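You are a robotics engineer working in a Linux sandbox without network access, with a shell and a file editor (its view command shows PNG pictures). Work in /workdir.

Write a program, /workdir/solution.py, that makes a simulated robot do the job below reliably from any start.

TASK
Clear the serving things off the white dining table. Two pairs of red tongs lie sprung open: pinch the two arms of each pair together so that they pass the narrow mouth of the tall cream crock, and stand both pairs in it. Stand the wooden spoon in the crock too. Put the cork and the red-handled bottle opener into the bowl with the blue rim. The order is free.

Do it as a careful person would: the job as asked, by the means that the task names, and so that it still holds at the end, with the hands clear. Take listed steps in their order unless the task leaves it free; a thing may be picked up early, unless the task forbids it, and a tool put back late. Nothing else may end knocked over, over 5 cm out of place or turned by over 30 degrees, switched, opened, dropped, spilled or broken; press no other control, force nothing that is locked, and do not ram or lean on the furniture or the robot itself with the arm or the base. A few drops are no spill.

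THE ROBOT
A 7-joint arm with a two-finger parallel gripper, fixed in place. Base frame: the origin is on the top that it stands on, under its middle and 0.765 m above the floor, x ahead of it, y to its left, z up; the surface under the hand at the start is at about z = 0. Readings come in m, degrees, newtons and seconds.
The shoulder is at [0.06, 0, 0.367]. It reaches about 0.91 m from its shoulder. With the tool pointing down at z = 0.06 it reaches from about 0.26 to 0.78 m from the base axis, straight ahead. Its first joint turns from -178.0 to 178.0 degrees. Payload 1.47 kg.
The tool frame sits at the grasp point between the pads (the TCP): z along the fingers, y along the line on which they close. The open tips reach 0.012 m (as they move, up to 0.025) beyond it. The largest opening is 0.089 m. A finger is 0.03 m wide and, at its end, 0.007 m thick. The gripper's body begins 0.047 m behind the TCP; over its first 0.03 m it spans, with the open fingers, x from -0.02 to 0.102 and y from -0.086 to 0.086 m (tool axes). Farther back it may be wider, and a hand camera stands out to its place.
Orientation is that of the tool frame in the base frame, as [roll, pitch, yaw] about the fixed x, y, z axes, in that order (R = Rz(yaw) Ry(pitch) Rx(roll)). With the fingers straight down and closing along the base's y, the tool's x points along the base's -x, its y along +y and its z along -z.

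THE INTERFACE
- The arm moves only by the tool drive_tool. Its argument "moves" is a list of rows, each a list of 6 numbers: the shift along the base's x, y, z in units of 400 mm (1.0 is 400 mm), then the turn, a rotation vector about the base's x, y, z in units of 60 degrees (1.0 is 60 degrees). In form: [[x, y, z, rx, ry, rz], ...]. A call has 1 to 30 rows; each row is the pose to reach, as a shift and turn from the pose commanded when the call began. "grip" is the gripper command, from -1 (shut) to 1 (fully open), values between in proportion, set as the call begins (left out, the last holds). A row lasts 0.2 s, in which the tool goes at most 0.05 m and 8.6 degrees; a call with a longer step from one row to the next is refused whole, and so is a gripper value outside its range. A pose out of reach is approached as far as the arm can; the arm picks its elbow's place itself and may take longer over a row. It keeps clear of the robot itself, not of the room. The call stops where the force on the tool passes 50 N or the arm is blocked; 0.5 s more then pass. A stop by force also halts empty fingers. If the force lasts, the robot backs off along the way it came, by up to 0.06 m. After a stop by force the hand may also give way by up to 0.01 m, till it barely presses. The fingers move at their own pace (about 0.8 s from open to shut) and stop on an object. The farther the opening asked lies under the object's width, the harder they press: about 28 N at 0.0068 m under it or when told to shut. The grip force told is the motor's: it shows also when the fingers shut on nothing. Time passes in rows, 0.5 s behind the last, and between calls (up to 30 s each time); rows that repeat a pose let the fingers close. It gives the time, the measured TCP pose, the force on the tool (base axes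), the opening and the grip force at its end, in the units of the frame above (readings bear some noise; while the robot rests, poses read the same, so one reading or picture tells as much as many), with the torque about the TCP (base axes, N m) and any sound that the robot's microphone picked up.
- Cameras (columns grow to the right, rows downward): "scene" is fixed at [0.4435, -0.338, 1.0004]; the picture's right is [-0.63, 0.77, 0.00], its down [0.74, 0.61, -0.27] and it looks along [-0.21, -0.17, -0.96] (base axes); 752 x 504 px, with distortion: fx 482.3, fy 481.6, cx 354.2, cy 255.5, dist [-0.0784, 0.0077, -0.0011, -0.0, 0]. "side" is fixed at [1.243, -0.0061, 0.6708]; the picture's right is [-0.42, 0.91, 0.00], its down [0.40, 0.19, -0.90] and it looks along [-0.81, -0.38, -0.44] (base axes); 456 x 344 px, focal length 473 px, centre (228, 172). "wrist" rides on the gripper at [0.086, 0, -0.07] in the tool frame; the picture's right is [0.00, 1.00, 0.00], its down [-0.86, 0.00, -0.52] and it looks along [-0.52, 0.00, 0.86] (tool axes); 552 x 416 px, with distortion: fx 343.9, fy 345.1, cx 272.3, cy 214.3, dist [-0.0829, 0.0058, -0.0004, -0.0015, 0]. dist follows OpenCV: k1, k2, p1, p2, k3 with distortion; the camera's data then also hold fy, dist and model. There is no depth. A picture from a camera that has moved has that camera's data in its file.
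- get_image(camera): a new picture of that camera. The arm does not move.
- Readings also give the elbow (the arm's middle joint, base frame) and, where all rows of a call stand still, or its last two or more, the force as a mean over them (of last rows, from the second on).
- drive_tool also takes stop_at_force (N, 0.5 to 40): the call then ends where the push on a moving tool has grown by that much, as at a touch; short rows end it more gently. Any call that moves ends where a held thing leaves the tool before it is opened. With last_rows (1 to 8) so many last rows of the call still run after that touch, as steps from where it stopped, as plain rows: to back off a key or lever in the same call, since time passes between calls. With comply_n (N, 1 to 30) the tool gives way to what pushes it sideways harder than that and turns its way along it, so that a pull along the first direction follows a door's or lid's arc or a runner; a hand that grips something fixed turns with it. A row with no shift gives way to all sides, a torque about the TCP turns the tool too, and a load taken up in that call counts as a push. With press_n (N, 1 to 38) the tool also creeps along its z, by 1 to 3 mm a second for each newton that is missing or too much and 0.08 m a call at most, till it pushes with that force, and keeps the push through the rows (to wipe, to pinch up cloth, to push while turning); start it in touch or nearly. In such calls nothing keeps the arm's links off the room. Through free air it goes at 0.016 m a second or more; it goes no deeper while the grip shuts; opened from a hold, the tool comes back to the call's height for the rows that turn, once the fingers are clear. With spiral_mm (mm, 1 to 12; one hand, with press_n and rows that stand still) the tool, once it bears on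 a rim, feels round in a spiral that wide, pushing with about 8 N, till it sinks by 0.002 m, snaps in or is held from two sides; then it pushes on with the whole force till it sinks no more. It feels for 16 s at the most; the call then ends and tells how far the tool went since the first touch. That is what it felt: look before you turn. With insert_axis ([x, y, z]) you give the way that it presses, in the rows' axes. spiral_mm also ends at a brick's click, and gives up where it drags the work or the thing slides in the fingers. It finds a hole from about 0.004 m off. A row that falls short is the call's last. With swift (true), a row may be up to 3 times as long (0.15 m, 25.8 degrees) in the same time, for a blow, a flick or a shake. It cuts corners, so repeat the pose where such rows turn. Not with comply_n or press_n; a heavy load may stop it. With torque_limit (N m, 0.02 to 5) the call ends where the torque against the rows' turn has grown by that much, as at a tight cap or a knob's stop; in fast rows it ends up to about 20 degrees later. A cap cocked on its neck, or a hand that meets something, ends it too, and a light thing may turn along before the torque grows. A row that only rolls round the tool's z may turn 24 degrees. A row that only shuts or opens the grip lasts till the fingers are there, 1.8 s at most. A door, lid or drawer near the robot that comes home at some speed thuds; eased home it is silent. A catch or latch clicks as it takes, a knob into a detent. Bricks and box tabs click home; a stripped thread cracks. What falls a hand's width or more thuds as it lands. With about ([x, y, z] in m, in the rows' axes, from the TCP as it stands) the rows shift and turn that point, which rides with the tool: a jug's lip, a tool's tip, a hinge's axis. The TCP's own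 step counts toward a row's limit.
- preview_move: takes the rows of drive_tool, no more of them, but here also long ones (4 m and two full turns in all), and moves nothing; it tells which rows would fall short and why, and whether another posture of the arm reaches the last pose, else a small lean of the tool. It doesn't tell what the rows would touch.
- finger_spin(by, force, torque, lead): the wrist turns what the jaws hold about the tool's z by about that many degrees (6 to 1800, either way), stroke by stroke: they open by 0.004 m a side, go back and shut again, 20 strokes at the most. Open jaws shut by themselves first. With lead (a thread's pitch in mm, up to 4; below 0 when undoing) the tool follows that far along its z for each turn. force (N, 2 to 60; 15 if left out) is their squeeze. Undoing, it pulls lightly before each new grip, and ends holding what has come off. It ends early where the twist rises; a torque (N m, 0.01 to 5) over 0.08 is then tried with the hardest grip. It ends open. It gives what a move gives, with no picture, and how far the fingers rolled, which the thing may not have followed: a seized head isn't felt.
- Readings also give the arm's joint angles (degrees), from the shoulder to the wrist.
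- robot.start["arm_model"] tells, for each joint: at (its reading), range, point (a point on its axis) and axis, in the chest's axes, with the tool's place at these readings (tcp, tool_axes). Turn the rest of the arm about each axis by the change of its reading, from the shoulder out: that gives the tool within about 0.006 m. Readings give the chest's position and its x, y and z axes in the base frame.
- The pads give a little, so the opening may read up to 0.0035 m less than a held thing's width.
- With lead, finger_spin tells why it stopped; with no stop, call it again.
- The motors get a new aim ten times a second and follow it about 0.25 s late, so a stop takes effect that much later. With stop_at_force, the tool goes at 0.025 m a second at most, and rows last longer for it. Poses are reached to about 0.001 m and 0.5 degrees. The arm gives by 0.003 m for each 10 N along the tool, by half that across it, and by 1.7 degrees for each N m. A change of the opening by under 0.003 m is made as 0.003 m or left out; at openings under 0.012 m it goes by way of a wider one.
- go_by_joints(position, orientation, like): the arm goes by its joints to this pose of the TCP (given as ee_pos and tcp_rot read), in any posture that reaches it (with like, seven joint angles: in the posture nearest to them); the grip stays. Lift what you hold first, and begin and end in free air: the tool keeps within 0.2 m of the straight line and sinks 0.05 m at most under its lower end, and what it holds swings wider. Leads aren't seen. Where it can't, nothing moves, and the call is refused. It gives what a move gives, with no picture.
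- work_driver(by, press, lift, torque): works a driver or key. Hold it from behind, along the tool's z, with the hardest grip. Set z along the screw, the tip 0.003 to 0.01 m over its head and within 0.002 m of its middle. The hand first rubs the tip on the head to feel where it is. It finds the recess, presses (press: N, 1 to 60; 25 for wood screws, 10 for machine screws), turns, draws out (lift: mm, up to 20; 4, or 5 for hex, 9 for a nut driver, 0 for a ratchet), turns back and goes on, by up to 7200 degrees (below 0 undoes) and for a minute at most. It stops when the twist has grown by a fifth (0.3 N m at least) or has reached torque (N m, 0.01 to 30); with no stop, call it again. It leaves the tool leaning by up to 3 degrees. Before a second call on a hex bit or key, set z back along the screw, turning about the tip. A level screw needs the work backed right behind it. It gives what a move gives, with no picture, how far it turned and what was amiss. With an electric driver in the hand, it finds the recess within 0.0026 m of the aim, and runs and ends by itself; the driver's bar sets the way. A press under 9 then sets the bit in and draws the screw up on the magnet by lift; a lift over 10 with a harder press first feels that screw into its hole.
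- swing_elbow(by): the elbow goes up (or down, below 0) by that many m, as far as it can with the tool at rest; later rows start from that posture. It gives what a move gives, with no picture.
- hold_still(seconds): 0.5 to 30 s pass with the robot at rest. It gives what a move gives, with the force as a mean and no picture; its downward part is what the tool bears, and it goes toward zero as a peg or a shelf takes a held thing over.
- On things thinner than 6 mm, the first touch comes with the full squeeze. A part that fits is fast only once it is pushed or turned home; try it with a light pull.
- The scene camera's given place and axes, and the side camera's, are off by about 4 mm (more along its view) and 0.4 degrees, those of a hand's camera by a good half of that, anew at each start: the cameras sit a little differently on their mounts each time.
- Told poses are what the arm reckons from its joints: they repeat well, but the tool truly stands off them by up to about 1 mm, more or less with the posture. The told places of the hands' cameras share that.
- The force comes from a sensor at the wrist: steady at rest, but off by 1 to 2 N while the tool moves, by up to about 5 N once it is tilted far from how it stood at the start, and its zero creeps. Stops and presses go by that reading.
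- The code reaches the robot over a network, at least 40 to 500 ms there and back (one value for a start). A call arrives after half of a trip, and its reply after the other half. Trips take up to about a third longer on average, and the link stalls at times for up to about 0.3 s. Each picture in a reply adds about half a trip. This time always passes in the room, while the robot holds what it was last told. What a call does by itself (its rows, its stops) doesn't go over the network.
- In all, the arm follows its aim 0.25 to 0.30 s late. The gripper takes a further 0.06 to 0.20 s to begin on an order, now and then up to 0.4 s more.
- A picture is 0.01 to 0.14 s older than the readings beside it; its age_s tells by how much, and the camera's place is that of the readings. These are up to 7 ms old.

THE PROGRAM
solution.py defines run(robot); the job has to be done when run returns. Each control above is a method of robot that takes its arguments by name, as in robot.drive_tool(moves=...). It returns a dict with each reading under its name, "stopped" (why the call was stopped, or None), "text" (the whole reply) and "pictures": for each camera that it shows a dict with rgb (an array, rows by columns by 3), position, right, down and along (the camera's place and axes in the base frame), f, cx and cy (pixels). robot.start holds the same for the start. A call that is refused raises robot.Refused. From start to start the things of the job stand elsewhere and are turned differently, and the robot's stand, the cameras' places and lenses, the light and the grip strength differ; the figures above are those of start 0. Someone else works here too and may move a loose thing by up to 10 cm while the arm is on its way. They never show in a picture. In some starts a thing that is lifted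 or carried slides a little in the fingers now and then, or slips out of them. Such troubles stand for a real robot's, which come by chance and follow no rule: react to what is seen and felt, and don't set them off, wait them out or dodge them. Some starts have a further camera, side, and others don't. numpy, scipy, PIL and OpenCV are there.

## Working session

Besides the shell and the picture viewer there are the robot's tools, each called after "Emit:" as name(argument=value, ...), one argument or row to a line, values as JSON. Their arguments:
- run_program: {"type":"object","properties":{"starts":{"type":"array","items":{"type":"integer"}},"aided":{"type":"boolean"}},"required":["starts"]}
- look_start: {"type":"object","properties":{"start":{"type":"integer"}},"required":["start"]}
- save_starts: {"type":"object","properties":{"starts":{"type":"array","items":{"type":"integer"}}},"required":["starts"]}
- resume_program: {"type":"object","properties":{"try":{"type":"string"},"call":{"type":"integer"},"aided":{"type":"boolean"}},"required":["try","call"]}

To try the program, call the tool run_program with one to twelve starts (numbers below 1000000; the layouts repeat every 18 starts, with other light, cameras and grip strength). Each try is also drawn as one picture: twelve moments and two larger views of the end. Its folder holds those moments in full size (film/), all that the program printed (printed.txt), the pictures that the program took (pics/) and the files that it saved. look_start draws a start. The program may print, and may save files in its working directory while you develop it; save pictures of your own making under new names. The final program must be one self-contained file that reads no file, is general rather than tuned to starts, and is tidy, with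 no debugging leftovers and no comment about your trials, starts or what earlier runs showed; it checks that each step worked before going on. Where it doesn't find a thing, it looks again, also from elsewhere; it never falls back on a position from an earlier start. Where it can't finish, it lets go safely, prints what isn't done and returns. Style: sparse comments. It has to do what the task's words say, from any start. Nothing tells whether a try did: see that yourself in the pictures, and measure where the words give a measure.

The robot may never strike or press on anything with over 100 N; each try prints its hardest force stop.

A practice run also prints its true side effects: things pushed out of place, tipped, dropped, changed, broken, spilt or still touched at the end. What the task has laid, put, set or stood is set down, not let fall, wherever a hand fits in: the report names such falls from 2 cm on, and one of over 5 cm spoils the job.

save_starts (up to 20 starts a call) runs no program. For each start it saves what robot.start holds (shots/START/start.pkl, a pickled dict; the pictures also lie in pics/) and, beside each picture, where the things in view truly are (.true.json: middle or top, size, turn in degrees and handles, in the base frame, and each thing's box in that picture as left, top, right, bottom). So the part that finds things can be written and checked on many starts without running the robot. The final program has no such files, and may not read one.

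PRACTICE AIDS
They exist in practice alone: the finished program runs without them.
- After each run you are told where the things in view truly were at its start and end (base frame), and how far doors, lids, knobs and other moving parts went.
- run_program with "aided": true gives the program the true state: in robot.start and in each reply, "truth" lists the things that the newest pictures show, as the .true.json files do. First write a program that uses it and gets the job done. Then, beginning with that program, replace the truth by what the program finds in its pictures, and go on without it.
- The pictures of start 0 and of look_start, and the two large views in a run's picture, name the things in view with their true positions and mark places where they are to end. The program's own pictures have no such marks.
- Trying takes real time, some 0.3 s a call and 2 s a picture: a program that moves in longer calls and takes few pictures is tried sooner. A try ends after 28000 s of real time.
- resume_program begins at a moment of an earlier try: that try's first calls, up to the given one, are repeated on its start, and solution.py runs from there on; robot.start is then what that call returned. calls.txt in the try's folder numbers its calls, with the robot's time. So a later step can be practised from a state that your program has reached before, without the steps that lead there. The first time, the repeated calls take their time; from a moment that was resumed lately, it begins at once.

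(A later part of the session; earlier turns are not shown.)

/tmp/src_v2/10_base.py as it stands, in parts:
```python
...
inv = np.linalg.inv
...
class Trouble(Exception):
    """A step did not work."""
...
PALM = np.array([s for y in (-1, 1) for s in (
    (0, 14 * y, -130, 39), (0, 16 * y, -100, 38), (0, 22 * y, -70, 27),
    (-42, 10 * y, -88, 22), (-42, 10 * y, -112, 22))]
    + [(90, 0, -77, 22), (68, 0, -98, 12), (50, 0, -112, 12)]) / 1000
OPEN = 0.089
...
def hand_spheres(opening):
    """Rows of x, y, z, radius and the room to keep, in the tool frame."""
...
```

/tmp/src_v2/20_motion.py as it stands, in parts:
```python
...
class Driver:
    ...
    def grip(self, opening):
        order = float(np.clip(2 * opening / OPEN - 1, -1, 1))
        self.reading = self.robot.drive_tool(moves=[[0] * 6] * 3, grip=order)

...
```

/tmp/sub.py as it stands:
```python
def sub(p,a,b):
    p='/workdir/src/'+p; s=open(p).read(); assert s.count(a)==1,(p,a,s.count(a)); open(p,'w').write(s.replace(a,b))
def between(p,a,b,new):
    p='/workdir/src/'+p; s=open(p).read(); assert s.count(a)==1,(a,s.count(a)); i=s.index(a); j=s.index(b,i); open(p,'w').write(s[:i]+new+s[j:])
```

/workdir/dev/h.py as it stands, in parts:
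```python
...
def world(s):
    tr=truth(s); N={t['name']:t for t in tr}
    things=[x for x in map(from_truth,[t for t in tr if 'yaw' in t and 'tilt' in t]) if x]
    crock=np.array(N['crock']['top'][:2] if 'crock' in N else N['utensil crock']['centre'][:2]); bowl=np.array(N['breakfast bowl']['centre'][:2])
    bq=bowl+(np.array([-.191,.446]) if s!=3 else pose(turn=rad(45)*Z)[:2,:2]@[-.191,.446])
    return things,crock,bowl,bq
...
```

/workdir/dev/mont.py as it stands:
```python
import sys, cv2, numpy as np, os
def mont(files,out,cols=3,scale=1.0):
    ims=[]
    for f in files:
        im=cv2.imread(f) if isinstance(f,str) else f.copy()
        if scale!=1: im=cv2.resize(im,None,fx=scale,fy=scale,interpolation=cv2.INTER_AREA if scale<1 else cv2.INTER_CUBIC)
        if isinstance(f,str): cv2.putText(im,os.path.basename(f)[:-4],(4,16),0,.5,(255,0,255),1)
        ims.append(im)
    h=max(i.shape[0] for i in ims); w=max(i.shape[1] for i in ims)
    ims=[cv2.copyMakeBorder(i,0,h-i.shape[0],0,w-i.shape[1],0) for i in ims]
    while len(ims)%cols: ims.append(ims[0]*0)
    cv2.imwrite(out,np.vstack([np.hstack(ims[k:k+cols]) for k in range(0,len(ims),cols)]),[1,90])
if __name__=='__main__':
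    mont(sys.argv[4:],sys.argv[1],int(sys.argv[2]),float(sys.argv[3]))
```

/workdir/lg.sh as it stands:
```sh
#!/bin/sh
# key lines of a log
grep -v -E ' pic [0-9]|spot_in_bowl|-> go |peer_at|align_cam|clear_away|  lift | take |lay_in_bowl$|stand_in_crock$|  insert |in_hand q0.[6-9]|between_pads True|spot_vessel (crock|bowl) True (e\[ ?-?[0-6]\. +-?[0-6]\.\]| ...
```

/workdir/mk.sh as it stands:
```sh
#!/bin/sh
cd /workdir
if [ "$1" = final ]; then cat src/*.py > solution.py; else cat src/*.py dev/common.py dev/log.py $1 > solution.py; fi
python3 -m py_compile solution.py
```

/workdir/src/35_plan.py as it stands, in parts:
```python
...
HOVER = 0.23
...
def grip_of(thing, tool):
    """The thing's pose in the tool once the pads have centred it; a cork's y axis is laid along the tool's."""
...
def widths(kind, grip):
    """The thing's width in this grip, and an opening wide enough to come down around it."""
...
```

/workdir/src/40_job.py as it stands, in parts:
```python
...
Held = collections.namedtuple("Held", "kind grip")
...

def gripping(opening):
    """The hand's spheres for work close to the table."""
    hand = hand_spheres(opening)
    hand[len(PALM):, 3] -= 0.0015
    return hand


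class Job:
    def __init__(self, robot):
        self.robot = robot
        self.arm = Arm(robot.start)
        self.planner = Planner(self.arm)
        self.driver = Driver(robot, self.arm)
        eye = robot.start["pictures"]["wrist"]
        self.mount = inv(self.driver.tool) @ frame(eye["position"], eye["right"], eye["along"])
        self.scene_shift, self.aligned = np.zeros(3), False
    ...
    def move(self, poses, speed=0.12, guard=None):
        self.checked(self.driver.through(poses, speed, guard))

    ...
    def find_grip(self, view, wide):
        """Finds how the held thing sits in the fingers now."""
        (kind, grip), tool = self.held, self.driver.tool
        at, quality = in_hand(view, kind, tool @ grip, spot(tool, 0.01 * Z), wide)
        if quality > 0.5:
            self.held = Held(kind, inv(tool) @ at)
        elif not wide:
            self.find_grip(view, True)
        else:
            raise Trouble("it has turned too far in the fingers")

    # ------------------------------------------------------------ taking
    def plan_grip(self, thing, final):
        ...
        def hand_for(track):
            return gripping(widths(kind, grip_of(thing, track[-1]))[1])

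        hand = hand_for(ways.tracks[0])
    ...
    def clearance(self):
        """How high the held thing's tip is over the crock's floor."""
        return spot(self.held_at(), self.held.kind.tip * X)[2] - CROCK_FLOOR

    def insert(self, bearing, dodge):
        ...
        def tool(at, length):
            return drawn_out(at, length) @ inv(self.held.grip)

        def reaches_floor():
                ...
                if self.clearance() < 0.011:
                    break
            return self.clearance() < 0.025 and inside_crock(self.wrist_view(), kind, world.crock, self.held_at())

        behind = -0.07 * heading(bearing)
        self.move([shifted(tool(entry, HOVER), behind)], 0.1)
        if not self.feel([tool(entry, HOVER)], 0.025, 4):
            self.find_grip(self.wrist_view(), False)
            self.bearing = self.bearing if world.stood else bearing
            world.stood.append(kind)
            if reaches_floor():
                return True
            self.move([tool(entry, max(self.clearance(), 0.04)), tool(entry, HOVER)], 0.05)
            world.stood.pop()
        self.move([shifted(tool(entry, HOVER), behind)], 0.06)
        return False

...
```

```bash
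cd /workdir && cat src/30_vision.py
```

```text
# ---------------------------------------------------------------- pictures

def ramp(value, low, high):
    return np.clip((value - low) / (high - low), 0, 1).astype(np.float32)


def blur(layer, sigma):
    return cv2.GaussianBlur(layer, (0, 0), sigma)


def disc(radius):
    return cv2.getStructuringElement(cv2.MORPH_ELLIPSE, (2 * int(radius) + 1,) * 2)


def sample(layer, pixels):
    rows = pixels.reshape(-1, pixels.shape[-2], 2)
    return cv2.remap(layer, rows, None, cv2.INTER_LINEAR).reshape(pixels.shape[:-1] + layer.shape[2:])


class View:
    """A picture with its camera, its colours weighed against white, and what the robot leaves visible."""

    def __init__(self, picture, centres, radii, on_hand):
        self.place = np.array(picture["position"])
        self.axes = np.array([picture[name] for name in ("right", "down", "along")])
        self.focal = np.array([picture["f"], picture.get("fy", picture["f"])])
        self.centre = np.array([picture["cx"], picture["cy"]])
        self.lens = picture.get("dist", np.zeros(5))
        rgb = np.asarray(picture["rgb"], np.float32)
        self.shape = rgb.shape[:2]
        pale = rgb[np.ptp(rgb, axis=2) <= max(0.25 * rgb.mean(), np.percentile(np.ptp(rgb, axis=2), 10))]
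        white = np.median(pale[pale.sum(1) >= np.percentile(pale.sum(1), 60)], 0) + 1
        r, g, b = blur(np.float32(rgb / white), 0.6).transpose(2, 0, 1)
        self.light = (r + g + b) / 3
        warm, yellow = (r - g) / (r + g + 0.05), (g - b) / (g + b + 0.05)
        red = ramp(warm - 0.65 * np.maximum(yellow, 0), 0.05, 0.22)
        self.layers = {"red": red, "wood": ramp(np.minimum(yellow / 0.21, warm / 0.13), 0.35, 0.75) * (1 - red),
                       "leaf": ramp(np.minimum(-warm, yellow), 0.015, 0.05), "blue": (b - r) / (b + r + 0.1),
                       "tint": np.hypot(warm, yellow), "shade": np.log(g + 0.05)}
        self.layers["plain"] = ramp(self.light, 0.25, 0.4) * ramp(-self.layers["tint"], -0.14, -0.09)
        self.layers["pale"] = ramp(-np.abs(warm), -0.14, -0.09)
        self.layers["grain"] = blur(np.abs(self.layers["shade"] - blur(self.layers["shade"], 2.5)), 1)
        hidden = self.balls(centres, radii + (0.004 if on_hand else 0.012)) > 0
        if on_hand:
            hidden &= (self.light < 0.5) & (red + self.layers["wood"] < 0.3)
        self.seen = (~hidden).astype(np.float32)
        self._slopes = {}

    def without(self, mask):
        view = copy.copy(self)
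        view.seen = self.seen * (cv2.dilate(mask, disc(3)) == 0)
        return view

    def pixels(self, P):
        x, y, z = np.moveaxis((P - self.place) @ self.axes.T, -1, 0)
        x, y = x / np.maximum(z, 1e-4), y / np.maximum(z, 1e-4)
        r = np.minimum(x * x + y * y, 2.5)
        k1, k2, p1, p2, k3 = self.lens
        gain = 1 + r * (k1 + r * (k2 + r * k3))
        lens = np.stack([x * (gain + 2 * p1 * y + 2 * p2 * x) + p2 * r,
                         y * (gain + 2 * p1 * y + 2 * p2 * x) + p1 * r], -1)
        return np.where(z[..., None] > 0.005, np.clip(lens * self.focal + self.centre, -9000, 9000), -9000).astype("f")

    def balls(self, centres, radii):
        mask = np.zeros(self.shape, np.uint8)
        for centre, radius in zip(centres, radii):
            if (centre - self.place) @ self.axes[2] > radius + 0.005:
                rim = carry(frame(centre, centre - self.place, self.axes[0]), circle(radius, 0, 14)[:, [2, 0, 1]])
                cv2.fillConvexPoly(mask, cv2.convexHull(np.round(self.pixels(rim)).astype(np.int32)), 1)
        return mask

    def in_front(self, parts, T):
        """The parts without their corners that lie behind the camera or far outside the picture."""
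        parts = [part[np.abs(self.pixels(carry(T, part))).max(1) < 2000] for part in parts]
        return [part for part in parts if len(part) > 2]

    def silhouette(self, parts, T, screens=()):
        """The pixels that convex parts cover, but for those where a screen stands in front."""
        mask = np.zeros(self.shape, np.uint8)
        shapes = [(carry(T, part), value) for value, group in enumerate((screens, parts))
                  for part in self.in_front(group, T)]
        for points, value in sorted(shapes, key=lambda shape: -norm(shape[0].mean(0) - self.place)):
            corners = np.round(self.pixels(points) * 8).astype(np.int32)
            cv2.fillConvexPoly(mask, cv2.convexHull(corners), value, shift=3)
        return mask

    def outline(self, shape, T):
        """Points on the outline of the coloured parts, and the outward normals there, as long as their share."""
        points, normals = [np.zeros((1, 3))], [np.zeros((1, 2))]
        for part in self.in_front(shape.coloured, T):
            corners = self.pixels(carry(T, part))
            hull = cv2.convexHull(corners, returnPoints=False).ravel()
            for i, j in zip(hull, np.roll(hull, -1)):
                along = corners[j] - corners[i]
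                count = int(norm(along) / 7) + 1
                points.append(np.linspace(part[i], part[j], 2 * count + 1)[1::2])
                normals.append(np.tile([along[1], -along[0]], (count, 1)) / count)
        points, normals = np.concatenate(points), np.concatenate(normals)
        mask = self.silhouette(shape.coloured, T, shape.steel).astype("f")
        inner, outer = (sample(mask, (self.pixels(carry(T, points)) + step * unit(normals + 1e-9)).astype("f"))
                        for step in (-0.7, 2))
        free = (inner > 0.3) & (outer < 0.5)
        free[0] = True
        return points[free], normals[free].astype("f")

    def slope(self, colour, sigma):
        if (colour, sigma) not in self._slopes:
            down, right = np.gradient(blur(self.layers[colour], sigma))
            self._slopes[colour, sigma] = np.dstack([right, down]) * 2.5 * sigma
        return self._slopes[colour, sigma]

    def mean(self, layer, mask):
        return np.sum(self.layers[layer] * self.seen * mask) / (np.sum(self.seen * mask) + 3)

    def match(self, shape, T, strict=1.0):
        """How well the colour fills the thing's silhouette and no more, and which share of it is visible."""
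        inside = self.silhouette(shape.coloured, T, shape.steel)
        band = cv2.dilate(inside, disc(6)) - cv2.dilate(inside, disc(2))
        within, around = self.mean(shape.colour, inside), self.mean(shape.colour, band)
        points = np.concatenate([np.linspace(part.min(0), part.max(0), 2 + int(np.ptp(part[:, 0]) / 0.01))
                                 for part in shape.coloured])
        return within - strict * around, sample(self.seen, self.pixels(carry(T, points))).mean()


class Chart:
    """A square map of a level plane."""

    def __init__(self, middle, reach, cell):
        self.middle, self.cell = middle, cell
        steps = np.arange(-reach, reach + cell / 2, cell)
        self.xy = np.stack(np.meshgrid(steps, steps), -1) + middle

    def pixels(self, view, height):
        return view.pixels(np.dstack([self.xy, np.full(self.xy.shape[:2], height)]))

    def peaks(self, score, count, apart):
        """The best places, with their rows and columns."""
        score = score.copy()
        for _ in range(count):
            index = np.unravel_index(score.argmax(), score.shape)
            yield self.xy[index], index
            score[norm(self.xy - self.xy[index], axis=-1) < apart] = -9


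# ---------------------------------------------------------------- finding things

def nudges(T, pivot, moves, amounts):
    """T after small moves (rows of shift and turn) about the pivot, one result for each row of amounts."""
    twists = amounts @ moves
    M = np.tile(np.eye(4), (len(amounts), 1, 1))
    M[:, :3, :3] = Rotation.from_rotvec(twists[:, 3:]).as_matrix()
    M[:, :3, 3] = twists[:, :3] + pivot - M[:, :3, :3] @ pivot
    return M @ T


def fit(views, shape, T, pivot, moves, coarse):
    """The pose near T whose outline lies best on the colour's edges; moves are the likely errors."""
    rng = np.random.default_rng(0)
    moves = np.array(moves)
    mean, spread = np.zeros(len(moves)), np.eye(len(moves))
    for sigma, count in ((coarse, 700), (coarse / 2, 250), (1.2, 160), (1.2, 120)):
        best = nudges(T, pivot, moves, mean[None])[0]
        outlines = [view.outline(shape, best) for view in views]
        for _ in range(4):
            amounts = rng.multivariate_normal(mean, spread, count)
            poses = nudges(T, pivot, moves, amounts)
            score = -0.002 * (amounts ** 2).sum(1)
            for view, (points, normals) in zip(views, outlines):
                slopes = sample(view.slope(shape.colour, sigma), view.pixels(carry(poses, points)))
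                score -= (slopes * normals).sum((1, 2)) / (norm(normals, axis=1).sum() + 1)
            elite = amounts[np.argsort(-score)[:max(count // 12, 14)]]
            mean, spread = elite.mean(0), 1.6 * np.cov(elite.T) + 1e-5 * np.eye(len(moves))
    return nudges(T, pivot, moves, mean[None])[0]


def sliding(shift, turn):
    return [np.r_[shift * X, 0, 0, 0], np.r_[shift * Y, 0, 0, 0], np.r_[0, 0, 0, turn * Z]]


def head_first(view, thing):
    """The opener, turned round if its steel head shows at the handle's other end."""
    grain = view.layers["grain"] * cv2.erode(view.seen, disc(4))
    both = [thing.at, thing.at @ pose(0.088 * X, np.pi * Z)]
    heads = [view.silhouette(OPENER.shape.steel[1:], T) for T in both]
    ahead, behind = (np.sum(grain * head) / (head.sum() + 1) for head in heads)
    return Thing(OPENER, both[int(behind > ahead + 0.012)])


def settle(view, thing, shift):
    """The thing where it fits best on the table nearby, how well it fits there, and how freely it shows."""
    kind = thing.kind
    thing = head_first(view, thing) if kind is OPENER else thing
    coarse = np.clip(shift * view.focal[0] / norm(thing.middle - view.place), 3, 10)
    moves = sliding(shift, min(shift / (kind.tip - kind.balance), 0.3))
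    thing = Thing(kind, fit([view], kind.shape, thing.at, thing.middle, moves, coarse))
    quality, visible = view.match(kind.shape, thing.at)
    around = cv2.dilate(view.silhouette(kind.shape.coloured, thing.at), disc(9))
    plain = view.without(thing.mask(view)).mean("plain", around)
    return thing, quality, min(visible / 0.7, 1) * min(plain / 0.75, 1)


def between_pads(above, close, thing, pivot):
    """Whether the thing still lies where it did before the hand came down."""
    shape = thing.kind.shape
    moves = sliding(0.003, rad(1)) + [np.r_[0.003 * Z, 0, 0, 0], np.r_[0, 0, 0, rad(1) * thing.at[:3, 1]]]
    at = fit([above, close], shape, thing.at, pivot, moves, 10.0)
    alone = fit([close], shape, at, pivot, sliding(0.004, rad(1.5)), 10.0)
    quality, visible = close.match(shape, alone)
    moved = norm(spot(alone @ inv(at), pivot) - pivot)
    return quality > 0.4 and visible > 0.25 and moved < 0.006


def in_hand(view, kind, at, pivot, wide):
    """Where a held thing fits best near the pose 'at', and how well; it may have slid and turned between the pads."""
    along, across, up = at[:3, :3].T
    # The spoon is seen nearly end on: a slide hardly shows, and a shadow on its handle can pass for its tip.
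    slide, doubt = (0.0008, 0.4) if kind is SPOON else (0.005, 0)
    moves = np.array([np.r_[slide * along, 0, 0, 0], np.r_[0.003 * up, 0, 0, 0], np.r_[0, 0, 0, rad(3) * across],
                      np.r_[0.002 * across, 0, 0, 0], np.r_[0, 0, 0, rad(0.5) * up], np.r_[0, 0, 0, rad(2) * along]])
    starts = [(0, 0, 0)]
    if wide:
        starts += [(0, 2, 0), (0, -2, 0), (2.5, 0, 0), (-2.5, 0, 0), (0, 0, 2.5), (0, 0, -2.5), (0, 0, 5), (0, 0, -5)]
    fits = []
    for (rank, shape), start in itertools.product(enumerate(kind.held_shapes), starts):
        T = fit([view], shape, nudges(at, pivot, moves[:3], np.array([start]))[0], pivot, moves, 7.0)
        past_tip = view.pixels(spot(T, kind.tip * X)) + np.float32([(0, k) for k in range(12, 50, 6)])
        odds = 0.006 * norm(start) + 0.009 * rank + doubt * sample(view.layers[shape.colour], past_tip).mean()
        fits.append((view.match(shape, T, 0.6)[0] - odds, shape, T))
    _, shape, T = max(fits, key=lambda candidate: candidate[0])
    return T, view.match(shape, T, 0.3)[0]


def inside_crock(view, kind, crock, at):
    """Whether the crock is under the hand, with its near rim in front of the held thing."""
    x, _, z = spot(inv(at), (*crock, CROCK_RIM))
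    strip = [[(x, y, z + out) for y in np.linspace(-0.005, 0.005, 9)] for out in np.linspace(0.03, 0.056, 14)]
    covered = sample(view.layers[kind.shape.colour], view.pixels(carry(at, np.array(strip)))).max(1).min()
    return covered < 0.4 and find_rim(view, CROCK_LIP, crock, 0.012)[1] > 0.15


def leaning_opener(view, bowl):
    """The pose in which the opener leans in the bowl, with its head down or up."""
    red, fits = blur(view.layers["red"], 2), []
    for side in (1, -1):
        leaning = pose((-side * 0.027, 0, 0.052), side * rad(31) * Y) @ pose(-0.07 * X)
        poses = np.array([pose((*bowl, 0), a * Z) @ leaning for a in rad(np.arange(0, 360, 6))])
        guess = poses[sample(red, view.pixels(carry(poses, np.linspace(0.005 * X, 0.085 * X, 12)))).mean(1).argmax()]
        at = fit([view], OPENER.shape, guess, spot(guess, 0.045 * X), sliding(0.008, 0.15), 6.0)
        fits.append((view.match(OPENER.shape, at)[0] - 10 * abs((inv(guess) @ at)[0, 3]), at))
    return max(fits, key=lambda pair: pair[0])[1]


def search(view, kind, rest, chart, allowed):
    """The places on the chart where a thing seems to rest in this way, each with how surely it is there."""
    height = min(spot(rest, kind.balance * X)[2], 0.015)
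    layer = blur(sample(view.layers[kind.shape.colour] * view.seen, chart.pixels(view, height)), 0.8)
    half = int((max(kind.tip - kind.balance, kind.balance - kind.back) + 0.03) / chart.cell)
    poses = [pose(turn=rad(a) * Z) @ rest for a in (range(0, 180, 20) if kind is CORK else range(0, 360, 5))]
    scores = np.empty((len(poses), *layer.shape), np.int8)
    for k, T in enumerate(poses):
        inside = np.zeros((2 * half + 1,) * 2, np.uint8)
        for part in kind.shape.coloured:
            corners = np.round((carry(T, part)[:, :2] / chart.cell + half) * 8).astype(np.int32)
            cv2.fillConvexPoly(inside, cv2.convexHull(corners), 1, shift=3)
        band = cv2.dilate(inside, disc(0.024 / chart.cell)) - cv2.dilate(inside, disc(0.01 / chart.cell))
        scores[k] = 80 * cv2.filter2D(layer, -1, np.float32(inside / inside.sum() - 1.5 * band / band.sum()))
    score = np.where(allowed(chart.xy), scores.max(0) / 80, -1)
    for xy, (row, column) in chart.peaks(score, 4, 0.03):
        if score[row, column] > 0.15:
            guess = Thing(kind, pose((*xy, 0)) @ poses[scores[:, row, column].argmax()])
            thing, quality, free = settle(view, guess, 0.007)
            if allowed(thing.middle[:2]):
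                yield thing, quality * free


# A cue is a radius that is lower in the layer than the rim, by how much at best, and the cue's weight.
Rim = collections.namedtuple("Rim", "name layer height radius cues sure")
CROCK_LIP = Rim("crock", "shade", CROCK_RIM, 0.042,
                ((0.034, 0.25, 0.3), (0.039, 0.1, 0.35), (0.0445, 0.06, 0.35)), 0.36)
BOWL_LIP = Rim("bowl", "blue", BOWL_RIM, BOWL_RADIUS, ((0.0595, 0.04, 0.6), (0.0715, 0.04, 0.4)), 0.48)


def find_rim(view, rim, middle, reach, allowed=None):
    """The middle of a vessel's rim within reach, how well it fits, and how much of the rim is visible."""
    rays = circle(1, 0, 48)[:, :2]
    for cell in (max(reach / 250, 0.0012), 0.0005):
        edge = int(0.075 / cell) + 1
        chart = Chart(middle, reach + edge * cell, cell)
        pixels = chart.pixels(view, rim.height)
        size = len(pixels) - 2 * edge

        def on_ring(layer, radius):
            return [layer[edge + j:edge + j + size, edge + i:edge + i + size]
                    for i, j in np.round(rays * radius / cell).astype(int)]

        seen = sample(view.seen, pixels) > 0.99
        pale = sample(view.layers["pale"], pixels)
        layer = blur(sample(view.layers[rim.layer], pixels), 0.6)
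        score, visible = np.zeros((2, size, size), np.float32)
        for radius, full, weight in rim.cues:
            rings = [on_ring(m, r) for m in (layer, seen) for r in (rim.radius, radius)]
            for a, b, a_seen, b_seen, clean in zip(*rings, on_ring(pale, rim.radius)):
                score += weight * np.tanh((a - b) / full) * (a_seen & b_seen) * clean
                visible += weight * (a_seen & b_seen)
        places = chart.xy[edge:-edge, edge:-edge]
        ranking = np.where(allowed(places) if allowed else True, score / np.maximum(visible, 34), -1)
        row, column = np.unravel_index(ranking.argmax(), score.shape)
        middle, reach = places[row, column], 0.005
    return middle, score[row, column] / max(visible[row, column], 18), visible[row, column] / len(rays)


def find_bouquet(view, chart):
    """The middle of the leaves and how much of them is visible."""
    pixels = chart.pixels(view, 0.31)
    seen = sample(view.seen, pixels)
    crown = disc(0.09 / chart.cell).astype("f")
    score = cv2.filter2D(seen * (sample(view.layers["leaf"], pixels) - 0.25), -1, crown / crown.sum())
    xy, index = next(chart.peaks(score, 1, 0))
    return xy, seen[norm(chart.xy - xy, axis=-1) < 0.1].mean() * (score[index] > 0.05)


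def find_table(view, chart):
    """The outline of the table's visible part."""
    white = sample((view.light > 0.7) * (view.layers["tint"] < 0.07) * view.seen, chart.pixels(view, 0)) > 0.5
    white = cv2.morphologyEx(white.astype(np.uint8), cv2.MORPH_OPEN, disc(0.015 / chart.cell))
    count, labels, stats, _ = cv2.connectedComponentsWithStats(cv2.dilate(white, disc(0.03 / chart.cell)))
    if count < 2:
        raise Trouble("the table is not in view")
    top = chart.xy[(labels == 1 + stats[1:, cv2.CC_STAT_AREA].argmax()) & (white > 0)]

    def edge(angle):
        """The longest straight end of the white in this direction, and how far out it lies."""
        out = top[::3] @ heading(angle)[:2]
        counts, steps = np.histogram(out, np.arange(np.median(out), out.max() + 0.03, 0.004))
        drops = (counts[:-3] - 3 * counts[3:]) * 3 * chart.cell ** 2 / 0.004
        return drops.max(), steps[drops.argmax() + 3]

    sides = np.arange(4) * np.pi / 2
    turn = max(rad(np.arange(0, 90, 1.0)), key=lambda a: sum(edge(a + side)[0] for side in sides))
    for angle, (length, out) in [(turn + side, edge(turn + side)) for side in sides]:
        if length > 0.15:
            top = top[top @ heading(angle)[:2] < out]
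    return cv2.convexHull(top.astype("f"))[:, 0]


def find_clutter(view, chart, table):
    """Points on what lies on the table and is not known."""
    odd = sample((1 - view.layers["plain"]) * view.seen, chart.pixels(view, 0.012)) > 0.35
    odd = np.uint8(odd & (depth_in(table, chart.xy) > 0.012))
    odd = cv2.morphologyEx(cv2.morphologyEx(odd, cv2.MORPH_CLOSE, disc(0.009 / chart.cell)),
                           cv2.MORPH_OPEN, disc(0.012 / chart.cell))
    xy = chart.xy[::2, ::2][cv2.dilate(odd, disc(1))[::2, ::2] > 0]
    return np.c_[xy, np.full(len(xy), 0.024)]


def depth_in(outline, xy):
    """How far points lie inside a convex outline."""
    sides = unit(np.roll(outline, -1, 0) - outline)
    inward = np.c_[-sides[:, 1], sides[:, 0]]
    return functools.reduce(np.minimum, (xy @ normal - corner @ normal for corner, normal in zip(outline, inward)))
```

```bash
cd /workdir && cat dev/log.py dev/drop.py dev/common.py; cat /tmp/sub.py; cat /tmp/pp.py; ls runs | tail -30
```

```text
# ---- development logging
import time as _time, traceback as _tb, faulthandler as _fh, resource as _rs
_run = run; VERBOSE=False
def run(robot):
    np.set_printoptions(precision=4,suppress=True,linewidth=200)
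    f=open('log.txt','w'); S=dict(depth=0,pic=0,truth=[],job=None,call=0); dumps={}
    def L(*a):
        j=S['job']; t=j.driver.reading.get('time',0) if j else 0
        print(f'{t:6.1f} c{S["call"]:<3d}'+' '*S['depth'],*a,file=f,flush=True)
    def ts(t):
        a=t.at; return f'{t.kind.name[:5]}@{t.middle.round(4)} yaw{np.degrees(np.arctan2(a[1,0],a[0,0])):.1f} el{np.degrees(np.arcsin(np.clip(a[2,0],-1,1))):.1f}'
    def true(kind,near):
        c=[x for x in (from_truth(t) for t in S['truth'] if 'yaw' in t and 'tilt' in t) if x and x.kind is kind]
        return min(c,key=lambda x:norm(x.middle-near)) if c else None
    def err(t):
        x=true(t.kind,t.middle)
        if x is None: return ''
        d=(t.middle-x.middle)*1e3; return f' e({d[0]:.0f},{d[1]:.0f},{np.degrees(np.cross(x.at[:3,0],t.at[:3,0])[2]):.0f}d)'
    def gs(h):
        if not h: return 'None'
        g=h.grip; return f'st{inv(g)[:3,3].round(4)} ax{g[:3,0].round(3)}'
    def fmt(a):
        if isinstance(a,Thing): return ts(a)
        if isinstance(a,(Kind,Rim)): return a.name
        if isinstance(a,(bool,int,str,np.bool_)) or a is None: return str(a)
        if isinstance(a,float): return f'{a:.4f}'
        if isinstance(a,np.ndarray) and a.size<=3: return str(a)
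        return '.'
    class R:
        Refused=robot.Refused; start=robot.start
        def __getattr__(s,n):
            def call(**k):
                S['call']+=1; dt=_time.process_time()-S.get('t',0)
                if dt>8: L('SLOW',round(dt),'rssMB',_rs.getrusage(0).ru_maxrss//1024)
                _fh.cancel_dump_traceback_later()
                try: r=getattr(robot,n)(**k)
                except robot.Refused as e: L('REFUSED',n,str(e)[:150]); raise
                S['t']=_time.process_time(); _fh.dump_traceback_later(60,repeat=True,file=f)
                if n=='get_image':
                    S['pic']+=1; S['truth']=r.get('truth',[]); L('pic',S['pic'],k['camera'])
                elif r.get('stopped') or 'grip' in k or r.get('sound'): L(n,'grip' if 'grip' in k else '',(r.get('stopped') or '')[:40],r.get('sound') or '','p',np.array(r['ee_pos']),'w',r['grip_width'],'F',r['force'])
                return r
            return call
    def wrap(cls,name,after=None,quiet=False):
        old=getattr(cls,name)
        def new(self,*a,**k):
            if not quiet: L(name,*map(fmt,a))
            S['depth']+=1; t0=_time.process_time()
            try: r=old(self,*a,**k)
            except Trouble as e: L('!!',name,type(e).__name__,e); raise
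            finally: S['depth']-=1
            if after and (txt:=after(self,r,*a)) is not None: L('->',name,txt,f'cpu{_time.process_time()-t0:.0f}' if _time.process_time()-t0>2 else '')
            return r
        setattr(cls,name,new)
    def wrapf(name,after):
        old=globals()[name]
        def new(*a):
            r=old(*a); L(name,after(r,*a)); return r
        globals()[name]=new
    def vt(n):
        t=[t for t in S['truth'] if n in t['name']]; return np.array(t[0].get('centre',t[0].get('top'))[:2]) if t else None
    for n in 'take lift lay_in_bowl stand_in_crock lay_on_table draw_crock put_crock_back recover withdraw sweep peer_at clear_away look_for'.split(): wrap(Job,n)
    wrap(Job,'insert',lambda j,r,*a:f'{r} clr {j.clearance():.4f}')
    wrap(Job,'set_down',lambda j,r,*a:f'{r:.4f} F{j.driver.force}',True)
    wrap(Job,'align_cameras',lambda j,r:j.scene_shift)
    wrap(Job,'way_aside',lambda j,r,*a:r)
    wrap(Job,'go',lambda j,r,q:f'{np.degrees(q).round()} off{np.degrees(j.driver.joints-q).round()}',True)
    def sw(d,r,a,b,*_):
        dev=d.arm.apart(b,d.joints)
        return f'{np.degrees(b).round()} off{np.degrees(d.joints-b).round()} dev{dev:.3f}' if dev>.02 or VERBOSE else None
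    wrap(Driver,'swing',sw,True)
    wrap(Job,'refind',lambda j,r,*a:ts(r)+err(r),True)
    def raw(j):
        at=j.driver.tool@j.held.grip; m=spot(at,.13*X); c=[t for t in S['truth'] if t['name']==j.held.kind.name and norm(np.array(t['centre'])-m)<.06]
        if c: print(json.dumps(dict(at=at.tolist(),tool=j.driver.tool.tolist(),t=c[0],pic=S['pic'])),file=G,flush=True)
        return ''
    import json; G=open('held.txt','w')
    wrap(Job,'find_grip',lambda j,r,*a:gs(j.held)+raw(j),True)
    wrap(World,'spot_vessel',lambda w,r,v,rim,*_:f'{rim.name} {r} '+(f'e{((w.vessels[rim]-vt(rim.name))*1e3).round()}' if rim in w.vessels and vt(rim.name) is not None else str(w.vessels.get(rim))),True)
    wrap(World,'spot_in_bowl',lambda w,r,v,k:f'{k.name} {r}',True)
    wrap(World,'survey',lambda w,r,v:f'lost {[x.name for x in r]} stood {[k.name for k in w.stood]} laid {[k.name for k in w.laid]} clutter {len(w.clutter)}'+''.join(f' | {t.kind.name[:3]}'+err(t) for t in w.loose),True)
    wrapf('between_pads',lambda r,a,c,t,p:str(r)+err(t))
    wrapf('inside_crock',lambda r,*a:str(r))
    wrapf('in_hand',lambda r,*a:f'q{r[1]:.2f}')
    _fr=find_rim
    def fr(view,rim,middle,reach,allowed=None):
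        r=_fr(view,rim,middle,reach,allowed)
        if allowed is None: L('find_rim',rim.name,r[0]-middle,f'{r[1]:.2f} vis{r[2]:.2f}')
        return r
    globals()['find_rim']=fr
    oi=Job.__init__
    def init(j,r): oi(j,r); S['job']=j
    Job.__init__=init
    if 'prepare' in globals(): prepare()
    try: _run(R())
    except Exception: L(_tb.format_exc()); raise
    _fh.cancel_dump_traceback_later(); L('END cpu',_time.process_time(),'rssMB',_rs.getrusage(0).ru_maxrss//1024); json.dump(S['truth'],open('end.json','w'))


def prepare():
    """Practice only: lets go in transit, once for each kind, to exercise the recovery."""
    import os
    rng=np.random.default_rng(int.from_bytes(os.urandom(4),'little')); D=dict(armed=False,done=set())
    go,through,swing=Job.go,Driver.through,Driver.swing
    def drop(d):
        D['armed']=False; print('DROP',D['kind'].name,d.tool[:3,3].round(2)); d.grip(0.07); d.rest(1); d.grip(0); return 'dropped'
    def ngo(j,q):
        D['armed']=bool(j.held) and j.held.kind not in D['done']
        if D['armed']: D['kind']=j.held.kind; D['done'].add(j.held.kind)
        try: return go(j,q)
        finally: D['armed']=False
    def nthrough(d,poses,speed=.12,guard=None):
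        if not D['armed']: return through(d,poses,speed,guard)
        through(d,[blend(d.tool,poses[-1],rng.uniform(.02,.9))],speed,guard); return drop(d)
    def nswing(d,a,b,splits=2):
        if not D['armed'] or rng.random()<.45: return swing(d,a,b,splits)
        D['armed']=False; swing(d,a,a+rng.uniform(.1,.9)*(b-a),splits); return drop(d)
    Job.go,Driver.through,Driver.swing=ngo,nthrough,nswing


def from_truth(t):
    c=np.array(t.get('centre',t.get('top'))); a=rad(t['yaw']); n=t['name']; P=lambda z: pose((c[0],c[1],z),a*Z)
    if n=='tongs': return Thing(TONGS,P(c[2])@pose(turn=-rad(t['tilt'])*Y)@pose((-.1305,-.0148,0)))
    if n=='wooden spoon': return Thing(SPOON,P(.006)@pose((-.1495,0,0)))
    if n=='bottle opener': return Thing(OPENER,P(.011)@pose((-.07,0,0)))
    if n=='wine cork': return Thing(CORK,frame(c,Z,X))
def sub(p,a,b):
    p='/workdir/src/'+p; s=open(p).read(); assert s.count(a)==1,(p,a,s.count(a)); open(p,'w').write(s.replace(a,b))
def between(p,a,b,new):
    p='/workdir/src/'+p; s=open(p).read(); assert s.count(a)==1,(a,s.count(a)); i=s.index(a); j=s.index(b,i); open(p,'w').write(s[:i]+new+s[j:])
import sys,glob
sys.path.insert(0,'/workdir/dev')
from mont import mont
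def P(run,n):
    fs=[f for f in sorted(glob.glob(f'/workdir/runs/{run}/pics/*.png'),key=lambda f:int(f.split('/')[-1].split('_')[0])) if '/000_' not in f]
    return fs[n-1]
if __name__=='__main__':
    import cv2,numpy as np
    ims=[cv2.resize(cv2.imread(P(a.split(':')[0],int(a.split(':')[1]))),(440,330),interpolation=cv2.INTER_AREA) for a in sys.argv[1:]]
    ims+=[ims[0]*0]*(-len(ims)%3)
    cv2.imwrite('/workdir/v/p.jpg',np.vstack([np.hstack(ims[i:i+3]) for i in range(0,len(ims),3)]))
025_start226
025_start228
025_start233
026_start201
026_start204
026_start213
026_start217
026_start221
026_start226
027_start109
027_start111
027_start113
027_start115
027_start116
027_start118
027_start120
027_start121
027_start123
027_start125
028_start116
029_start128
029_start129
029_start131
029_start132
029_start133
029_start134
029_start136
029_start138
029_start140
029_start143
```

```bash
cd /workdir && ./mk.sh final && cp -r src /tmp/src_v3 && python3 /tmp/pp.py 029_start128:40 029_start128:41 029_start128:42 029_start143:95 029_start143:97 029_start143:99 029_start131:50 029_start131:53 029_start131:56 && ./lg.sh 029_start143 | tail -60
```

```text
 6.7 c4 -> spot_vessel crock True e[ 0. -8.] 
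 30.1 c18 SLOW 17 rssMB 395
 78.9 c33 !! go Trouble it slipped out of the fingers
 78.9 c33 !! lay_in_bowl Trouble it slipped out of the fingers
 114.5 c51 !! lift Trouble the fingers did not close on it
 127.9 c58 look_for bottle opener
 141.2 c63 sweep .
 164.9 c76 !! lift Trouble the fingers did not close on it
 179.2 c83 look_for bottle opener
 190.5 c86 sweep .
 213.6 c99 !! lift Trouble the fingers did not close on it
 227.5 c107 SLOW 9 rssMB 414
 263.7 c119 !! go Trouble it slipped out of the fingers
 263.7 c119 !! lay_in_bowl Trouble it slipped out of the fingers
 291.8 c133 between_pads False e(-36,79,0d)
 324.6 c148 -> set_down -0.0026 F[-0.5 0. -0.1] 
 368.8 c172 !! go Trouble it slipped out of the fingers
 368.8 c172 !! stand_in_crock Trouble it slipped out of the fingers
 399.2 c188 lay_on_table
 417.2 c194 -> set_down -0.0008 F[0. 0.9 0.6] 
 453.8 c214 lay_on_table
 463.2 c217 -> set_down -0.0019 F[-0.2 0.4 0.3] 
 499.6 c237 lay_on_table
 511.0 c240 -> set_down -0.0022 F[-0.2 0.8 0.4] 
 546.4 c259 lay_on_table
 557.4 c262 -> set_down -0.0019 F[-0.3 0.6 0. ] 
 592.2 c280 !! lift Trouble it slipped out of the fingers
 624.7 c299 in_hand q0.56
 627.5 c301 REFUSED go_by_joints it found no way there; nothing moved
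 657.6 c313 inside_crock True
 657.6 c313 -> insert True clr 0.0049 
 701.2 c333 !! go Trouble it slipped out of the fingers
 701.2 c333 !! stand_in_crock Trouble it slipped out of the fingers
 760.3 c356 inside_crock True
 760.3 c356 -> insert True clr 0.0042 
 784.9 c366 -> refind tongs@[ 0.3345 -0.3051 0.015 ] yaw-144.3 el0.0 e(-6,-4,1d) 
 833.6 c385 inside_crock True
 833.6 c385 -> insert True clr 0.0002 
 846.5 c392 look_for bottle opener
 859.1 c395 sweep .
 922.4 c428 look_for bottle opener
 934.7 c433 sweep .
 976.6 c452 !! lift Trouble the fingers did not close on it
 988.5 c459 look_for bottle opener
1003.1 c465 sweep .
1058.6 c493 !! lift Trouble it slipped out of the fingers
1071.2 c500 -> spot_vessel bowl False e[-182. -653.] 
1099.5 c514 -> refind bottl@[ 0.155 -0.6408 0.011 ] yaw70.3 el0.0 e(2,7,2d) 
1109.5 c519 lay_on_table
1109.5 c520 SLOW 15 rssMB 414
1135.2 c523 -> set_down -0.0019 F[0.1 0.2 0.1] 
1145.2 c530 SLOW 18 rssMB 414
1196.5 c544 -> set_down -0.0031 F[ 1.1 0.7 -0.4] 
```

View /workdir/v/p.jpg

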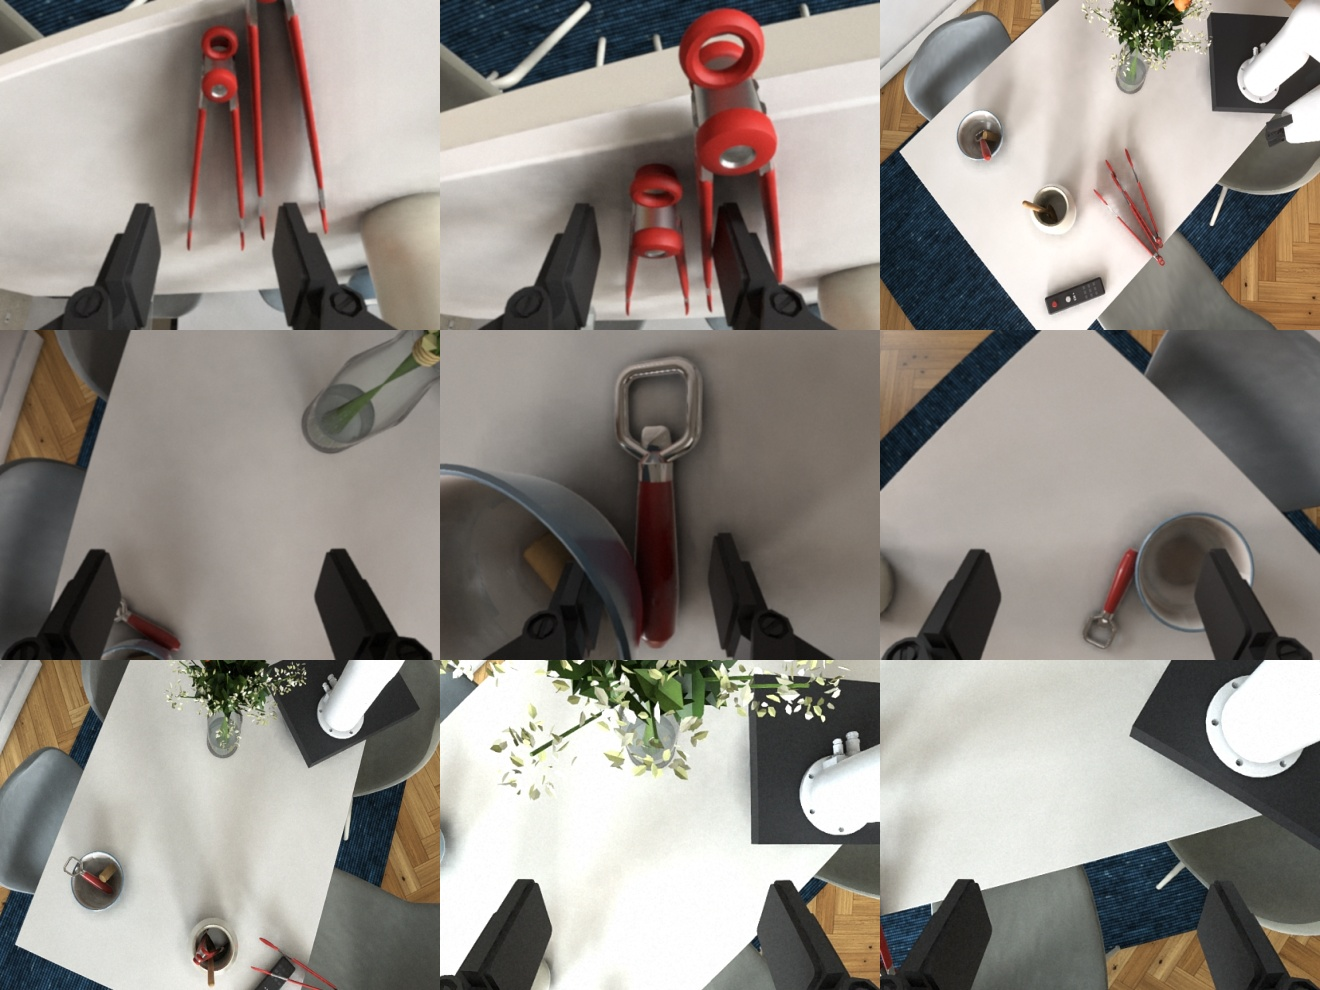

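```bash
cd /workdir && cat > /tmp/e1.py <<'EOF'
exec(open('/tmp/sub.py').read())
J='40_job.py'
between(J,'def gripping(opening):','class Job:','''def gripping(*openings):
    """The hand's spheres for work close to the table, with the fingers at each of these openings."""
    fingers = np.concatenate([hand_spheres(opening)[len(PALM):] for opening in openings])
    return np.r_[hand_spheres(OPEN)[:len(PALM)], fingers - (0, 0, 0, 0.0015, 0)]


''')
sub(J,'''            return gripping(widths(kind, grip_of(thing, track[-1]))[1])
''','''            return gripping(*np.linspace(*widths(kind, grip_of(thing, track[-1])), 3))
''')
# grip check
sub(J,'''        if quality > 0.5:
            self.held = Held(kind, inv(tool) @ at)
        elif not wide:
            self.find_grip(view, True)
        else:
            raise Trouble("it has turned too far in the fingers")
''','''        if quality < 0.5 and not wide:
            return self.find_grip(view, True)
        if quality >= 0.5:
            self.held = Held(kind, inv(tool) @ at)
        if quality < 0.5 or abs(self.held.grip[2, 0]) > 0.7:
            raise Trouble("it has turned too far in the fingers")
''')
# what stands in the crock
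sub(J,'''            self.bearing = self.bearing if world.stood else bearing
            world.stood.append(kind)
            if reaches_floor():
                return True
            self.move([tool(entry, max(self.clearance(), 0.04)), tool(entry, HOVER)], 0.05)
            world.stood.pop()
''','''            self.bearing = self.bearing if world.stood else bearing
            with world.lowering(kind, self.holding):
                if reaches_floor():
                    return True
                self.move([tool(entry, max(self.clearance(), 0.04)), tool(entry, HOVER)], 0.05)
''')
EOF
grep -n "stood" src/*.py
```

```text
src/38_world.py:17:        self.loose, self.stood, self.laid = [], [], {}
src/38_world.py:33:        return kind.count - self.stood.count(kind) - (kind in self.laid)
src/38_world.py:39:            self.laid.pop(kind) if kind in FOR_BOWL else self.stood.remove(kind)
src/38_world.py:49:        contents = {CROCK_LIP: [CONTENTS] * bool(self.stood), BOWL_LIP: list(self.laid.values())}
src/40_job.py:350:        return SPOON_SLOT if kind is SPOON else TONGS_SLOTS[TONGS in self.world.stood]
src/40_job.py:359:        if world.stood:
src/40_job.py:410:            self.bearing = self.bearing if world.stood else bearing
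src/40_job.py:411:            world.stood.append(kind)
src/40_job.py:415:            world.stood.pop()
src/40_job.py:474:        if world.stood or CROCK_LIP not in world.vessels:
```

```bash
cd /workdir && ls runs/029_start136 && head -c 900 runs/029_start136/calls.txt && grep -n -B6 -A6 REFUSED runs/029_start136/log.txt | cut -c1-200 | head -40; grep -l -i "short" runs/*/calls.txt | head
```

```text
calls.txt
end.json
film
film.png
held.txt
log.txt
pics
printed.txt
solution.py
1 2.8 s drive_tool
2 3.0 s get_image
3 5.5 s drive_tool
4 5.6 s get_image
5 14.6 s drive_tool
6 15.9 s drive_tool
7 16.1 s get_image
8 19.5 s drive_tool
9 20.8 s drive_tool
10 20.9 s get_image
11 22.9 s go_by_joints
12 24.2 s go_by_joints
13 25.5 s go_by_joints
14 25.7 s get_image
15 45.2 s go_by_joints
16 46.6 s go_by_joints
17 48.0 s go_by_joints
18 49.2 s go_by_joints
19 50.5 s go_by_joints
20 52.2 s drive_tool
21 52.4 s get_image
22 70.9 s drive_tool
23 72.2 s drive_tool
24 72.3 s get_image
25 74.4 s drive_tool
26 76.9 s drive_tool
27 77.0 s get_image
28 78.9 s drive_tool
29 81.0 s drive_tool
30 84.5 s drive_tool
31 86.4 s drive_tool
32 88.0 s hold_still
33 90.3 s drive_tool
34 91.9 s go_by_joints
35 93.2 s go_by_joints
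36 94.6 s go_by_joints
37 96.7 s go_by_joints
38 98.0 s go_by_joints
39 98.2 s get_image
40 110.7 s go_by_joints
41 112.0 s go_by_joints
42 113.3 s go_by_joints
43 11490- 710.0 c319   -> find_grip st[ 0.0001 -0.0056 -0.0061] ax[-0.461  0.005  0.887] cpu2
491- 710.0 c319   -> spot_vessel crock True e[-3. -4.] 
492- 710.0 c319   insert -1.3161 .
493- 718.4 c322    pic 77 wrist
494- 718.4 c322     in_hand q0.65
495- 718.4 c322    -> find_grip st[-0.0118 -0.0051 -0.0108] ax[-0.45   0.01   0.893] 
496: 720.0 c324    REFUSED drive_tool row 1 steps farther than a row can; nothing moved
497- 720.0 c324 recover
498- 720.0 c324  withdraw
499- 721.3 c325  lay_on_table
500- 732.6 c330   -> go [-69.  18.  -1. 109.  18.  74.  35.] off[ 2. -0. -2. -1.  1.  1. -1.] 
501- 732.6 c331    drive_tool  stopped in row 2: the force on the tool   p [ 0.2814 -0.4026  0.2462] w 0.0151 F [0.1, -0.1, -1.1]
502- 733.7 c331   -> set_down 0.2140 F[ 0.1 -0.1 -1.1] 
```

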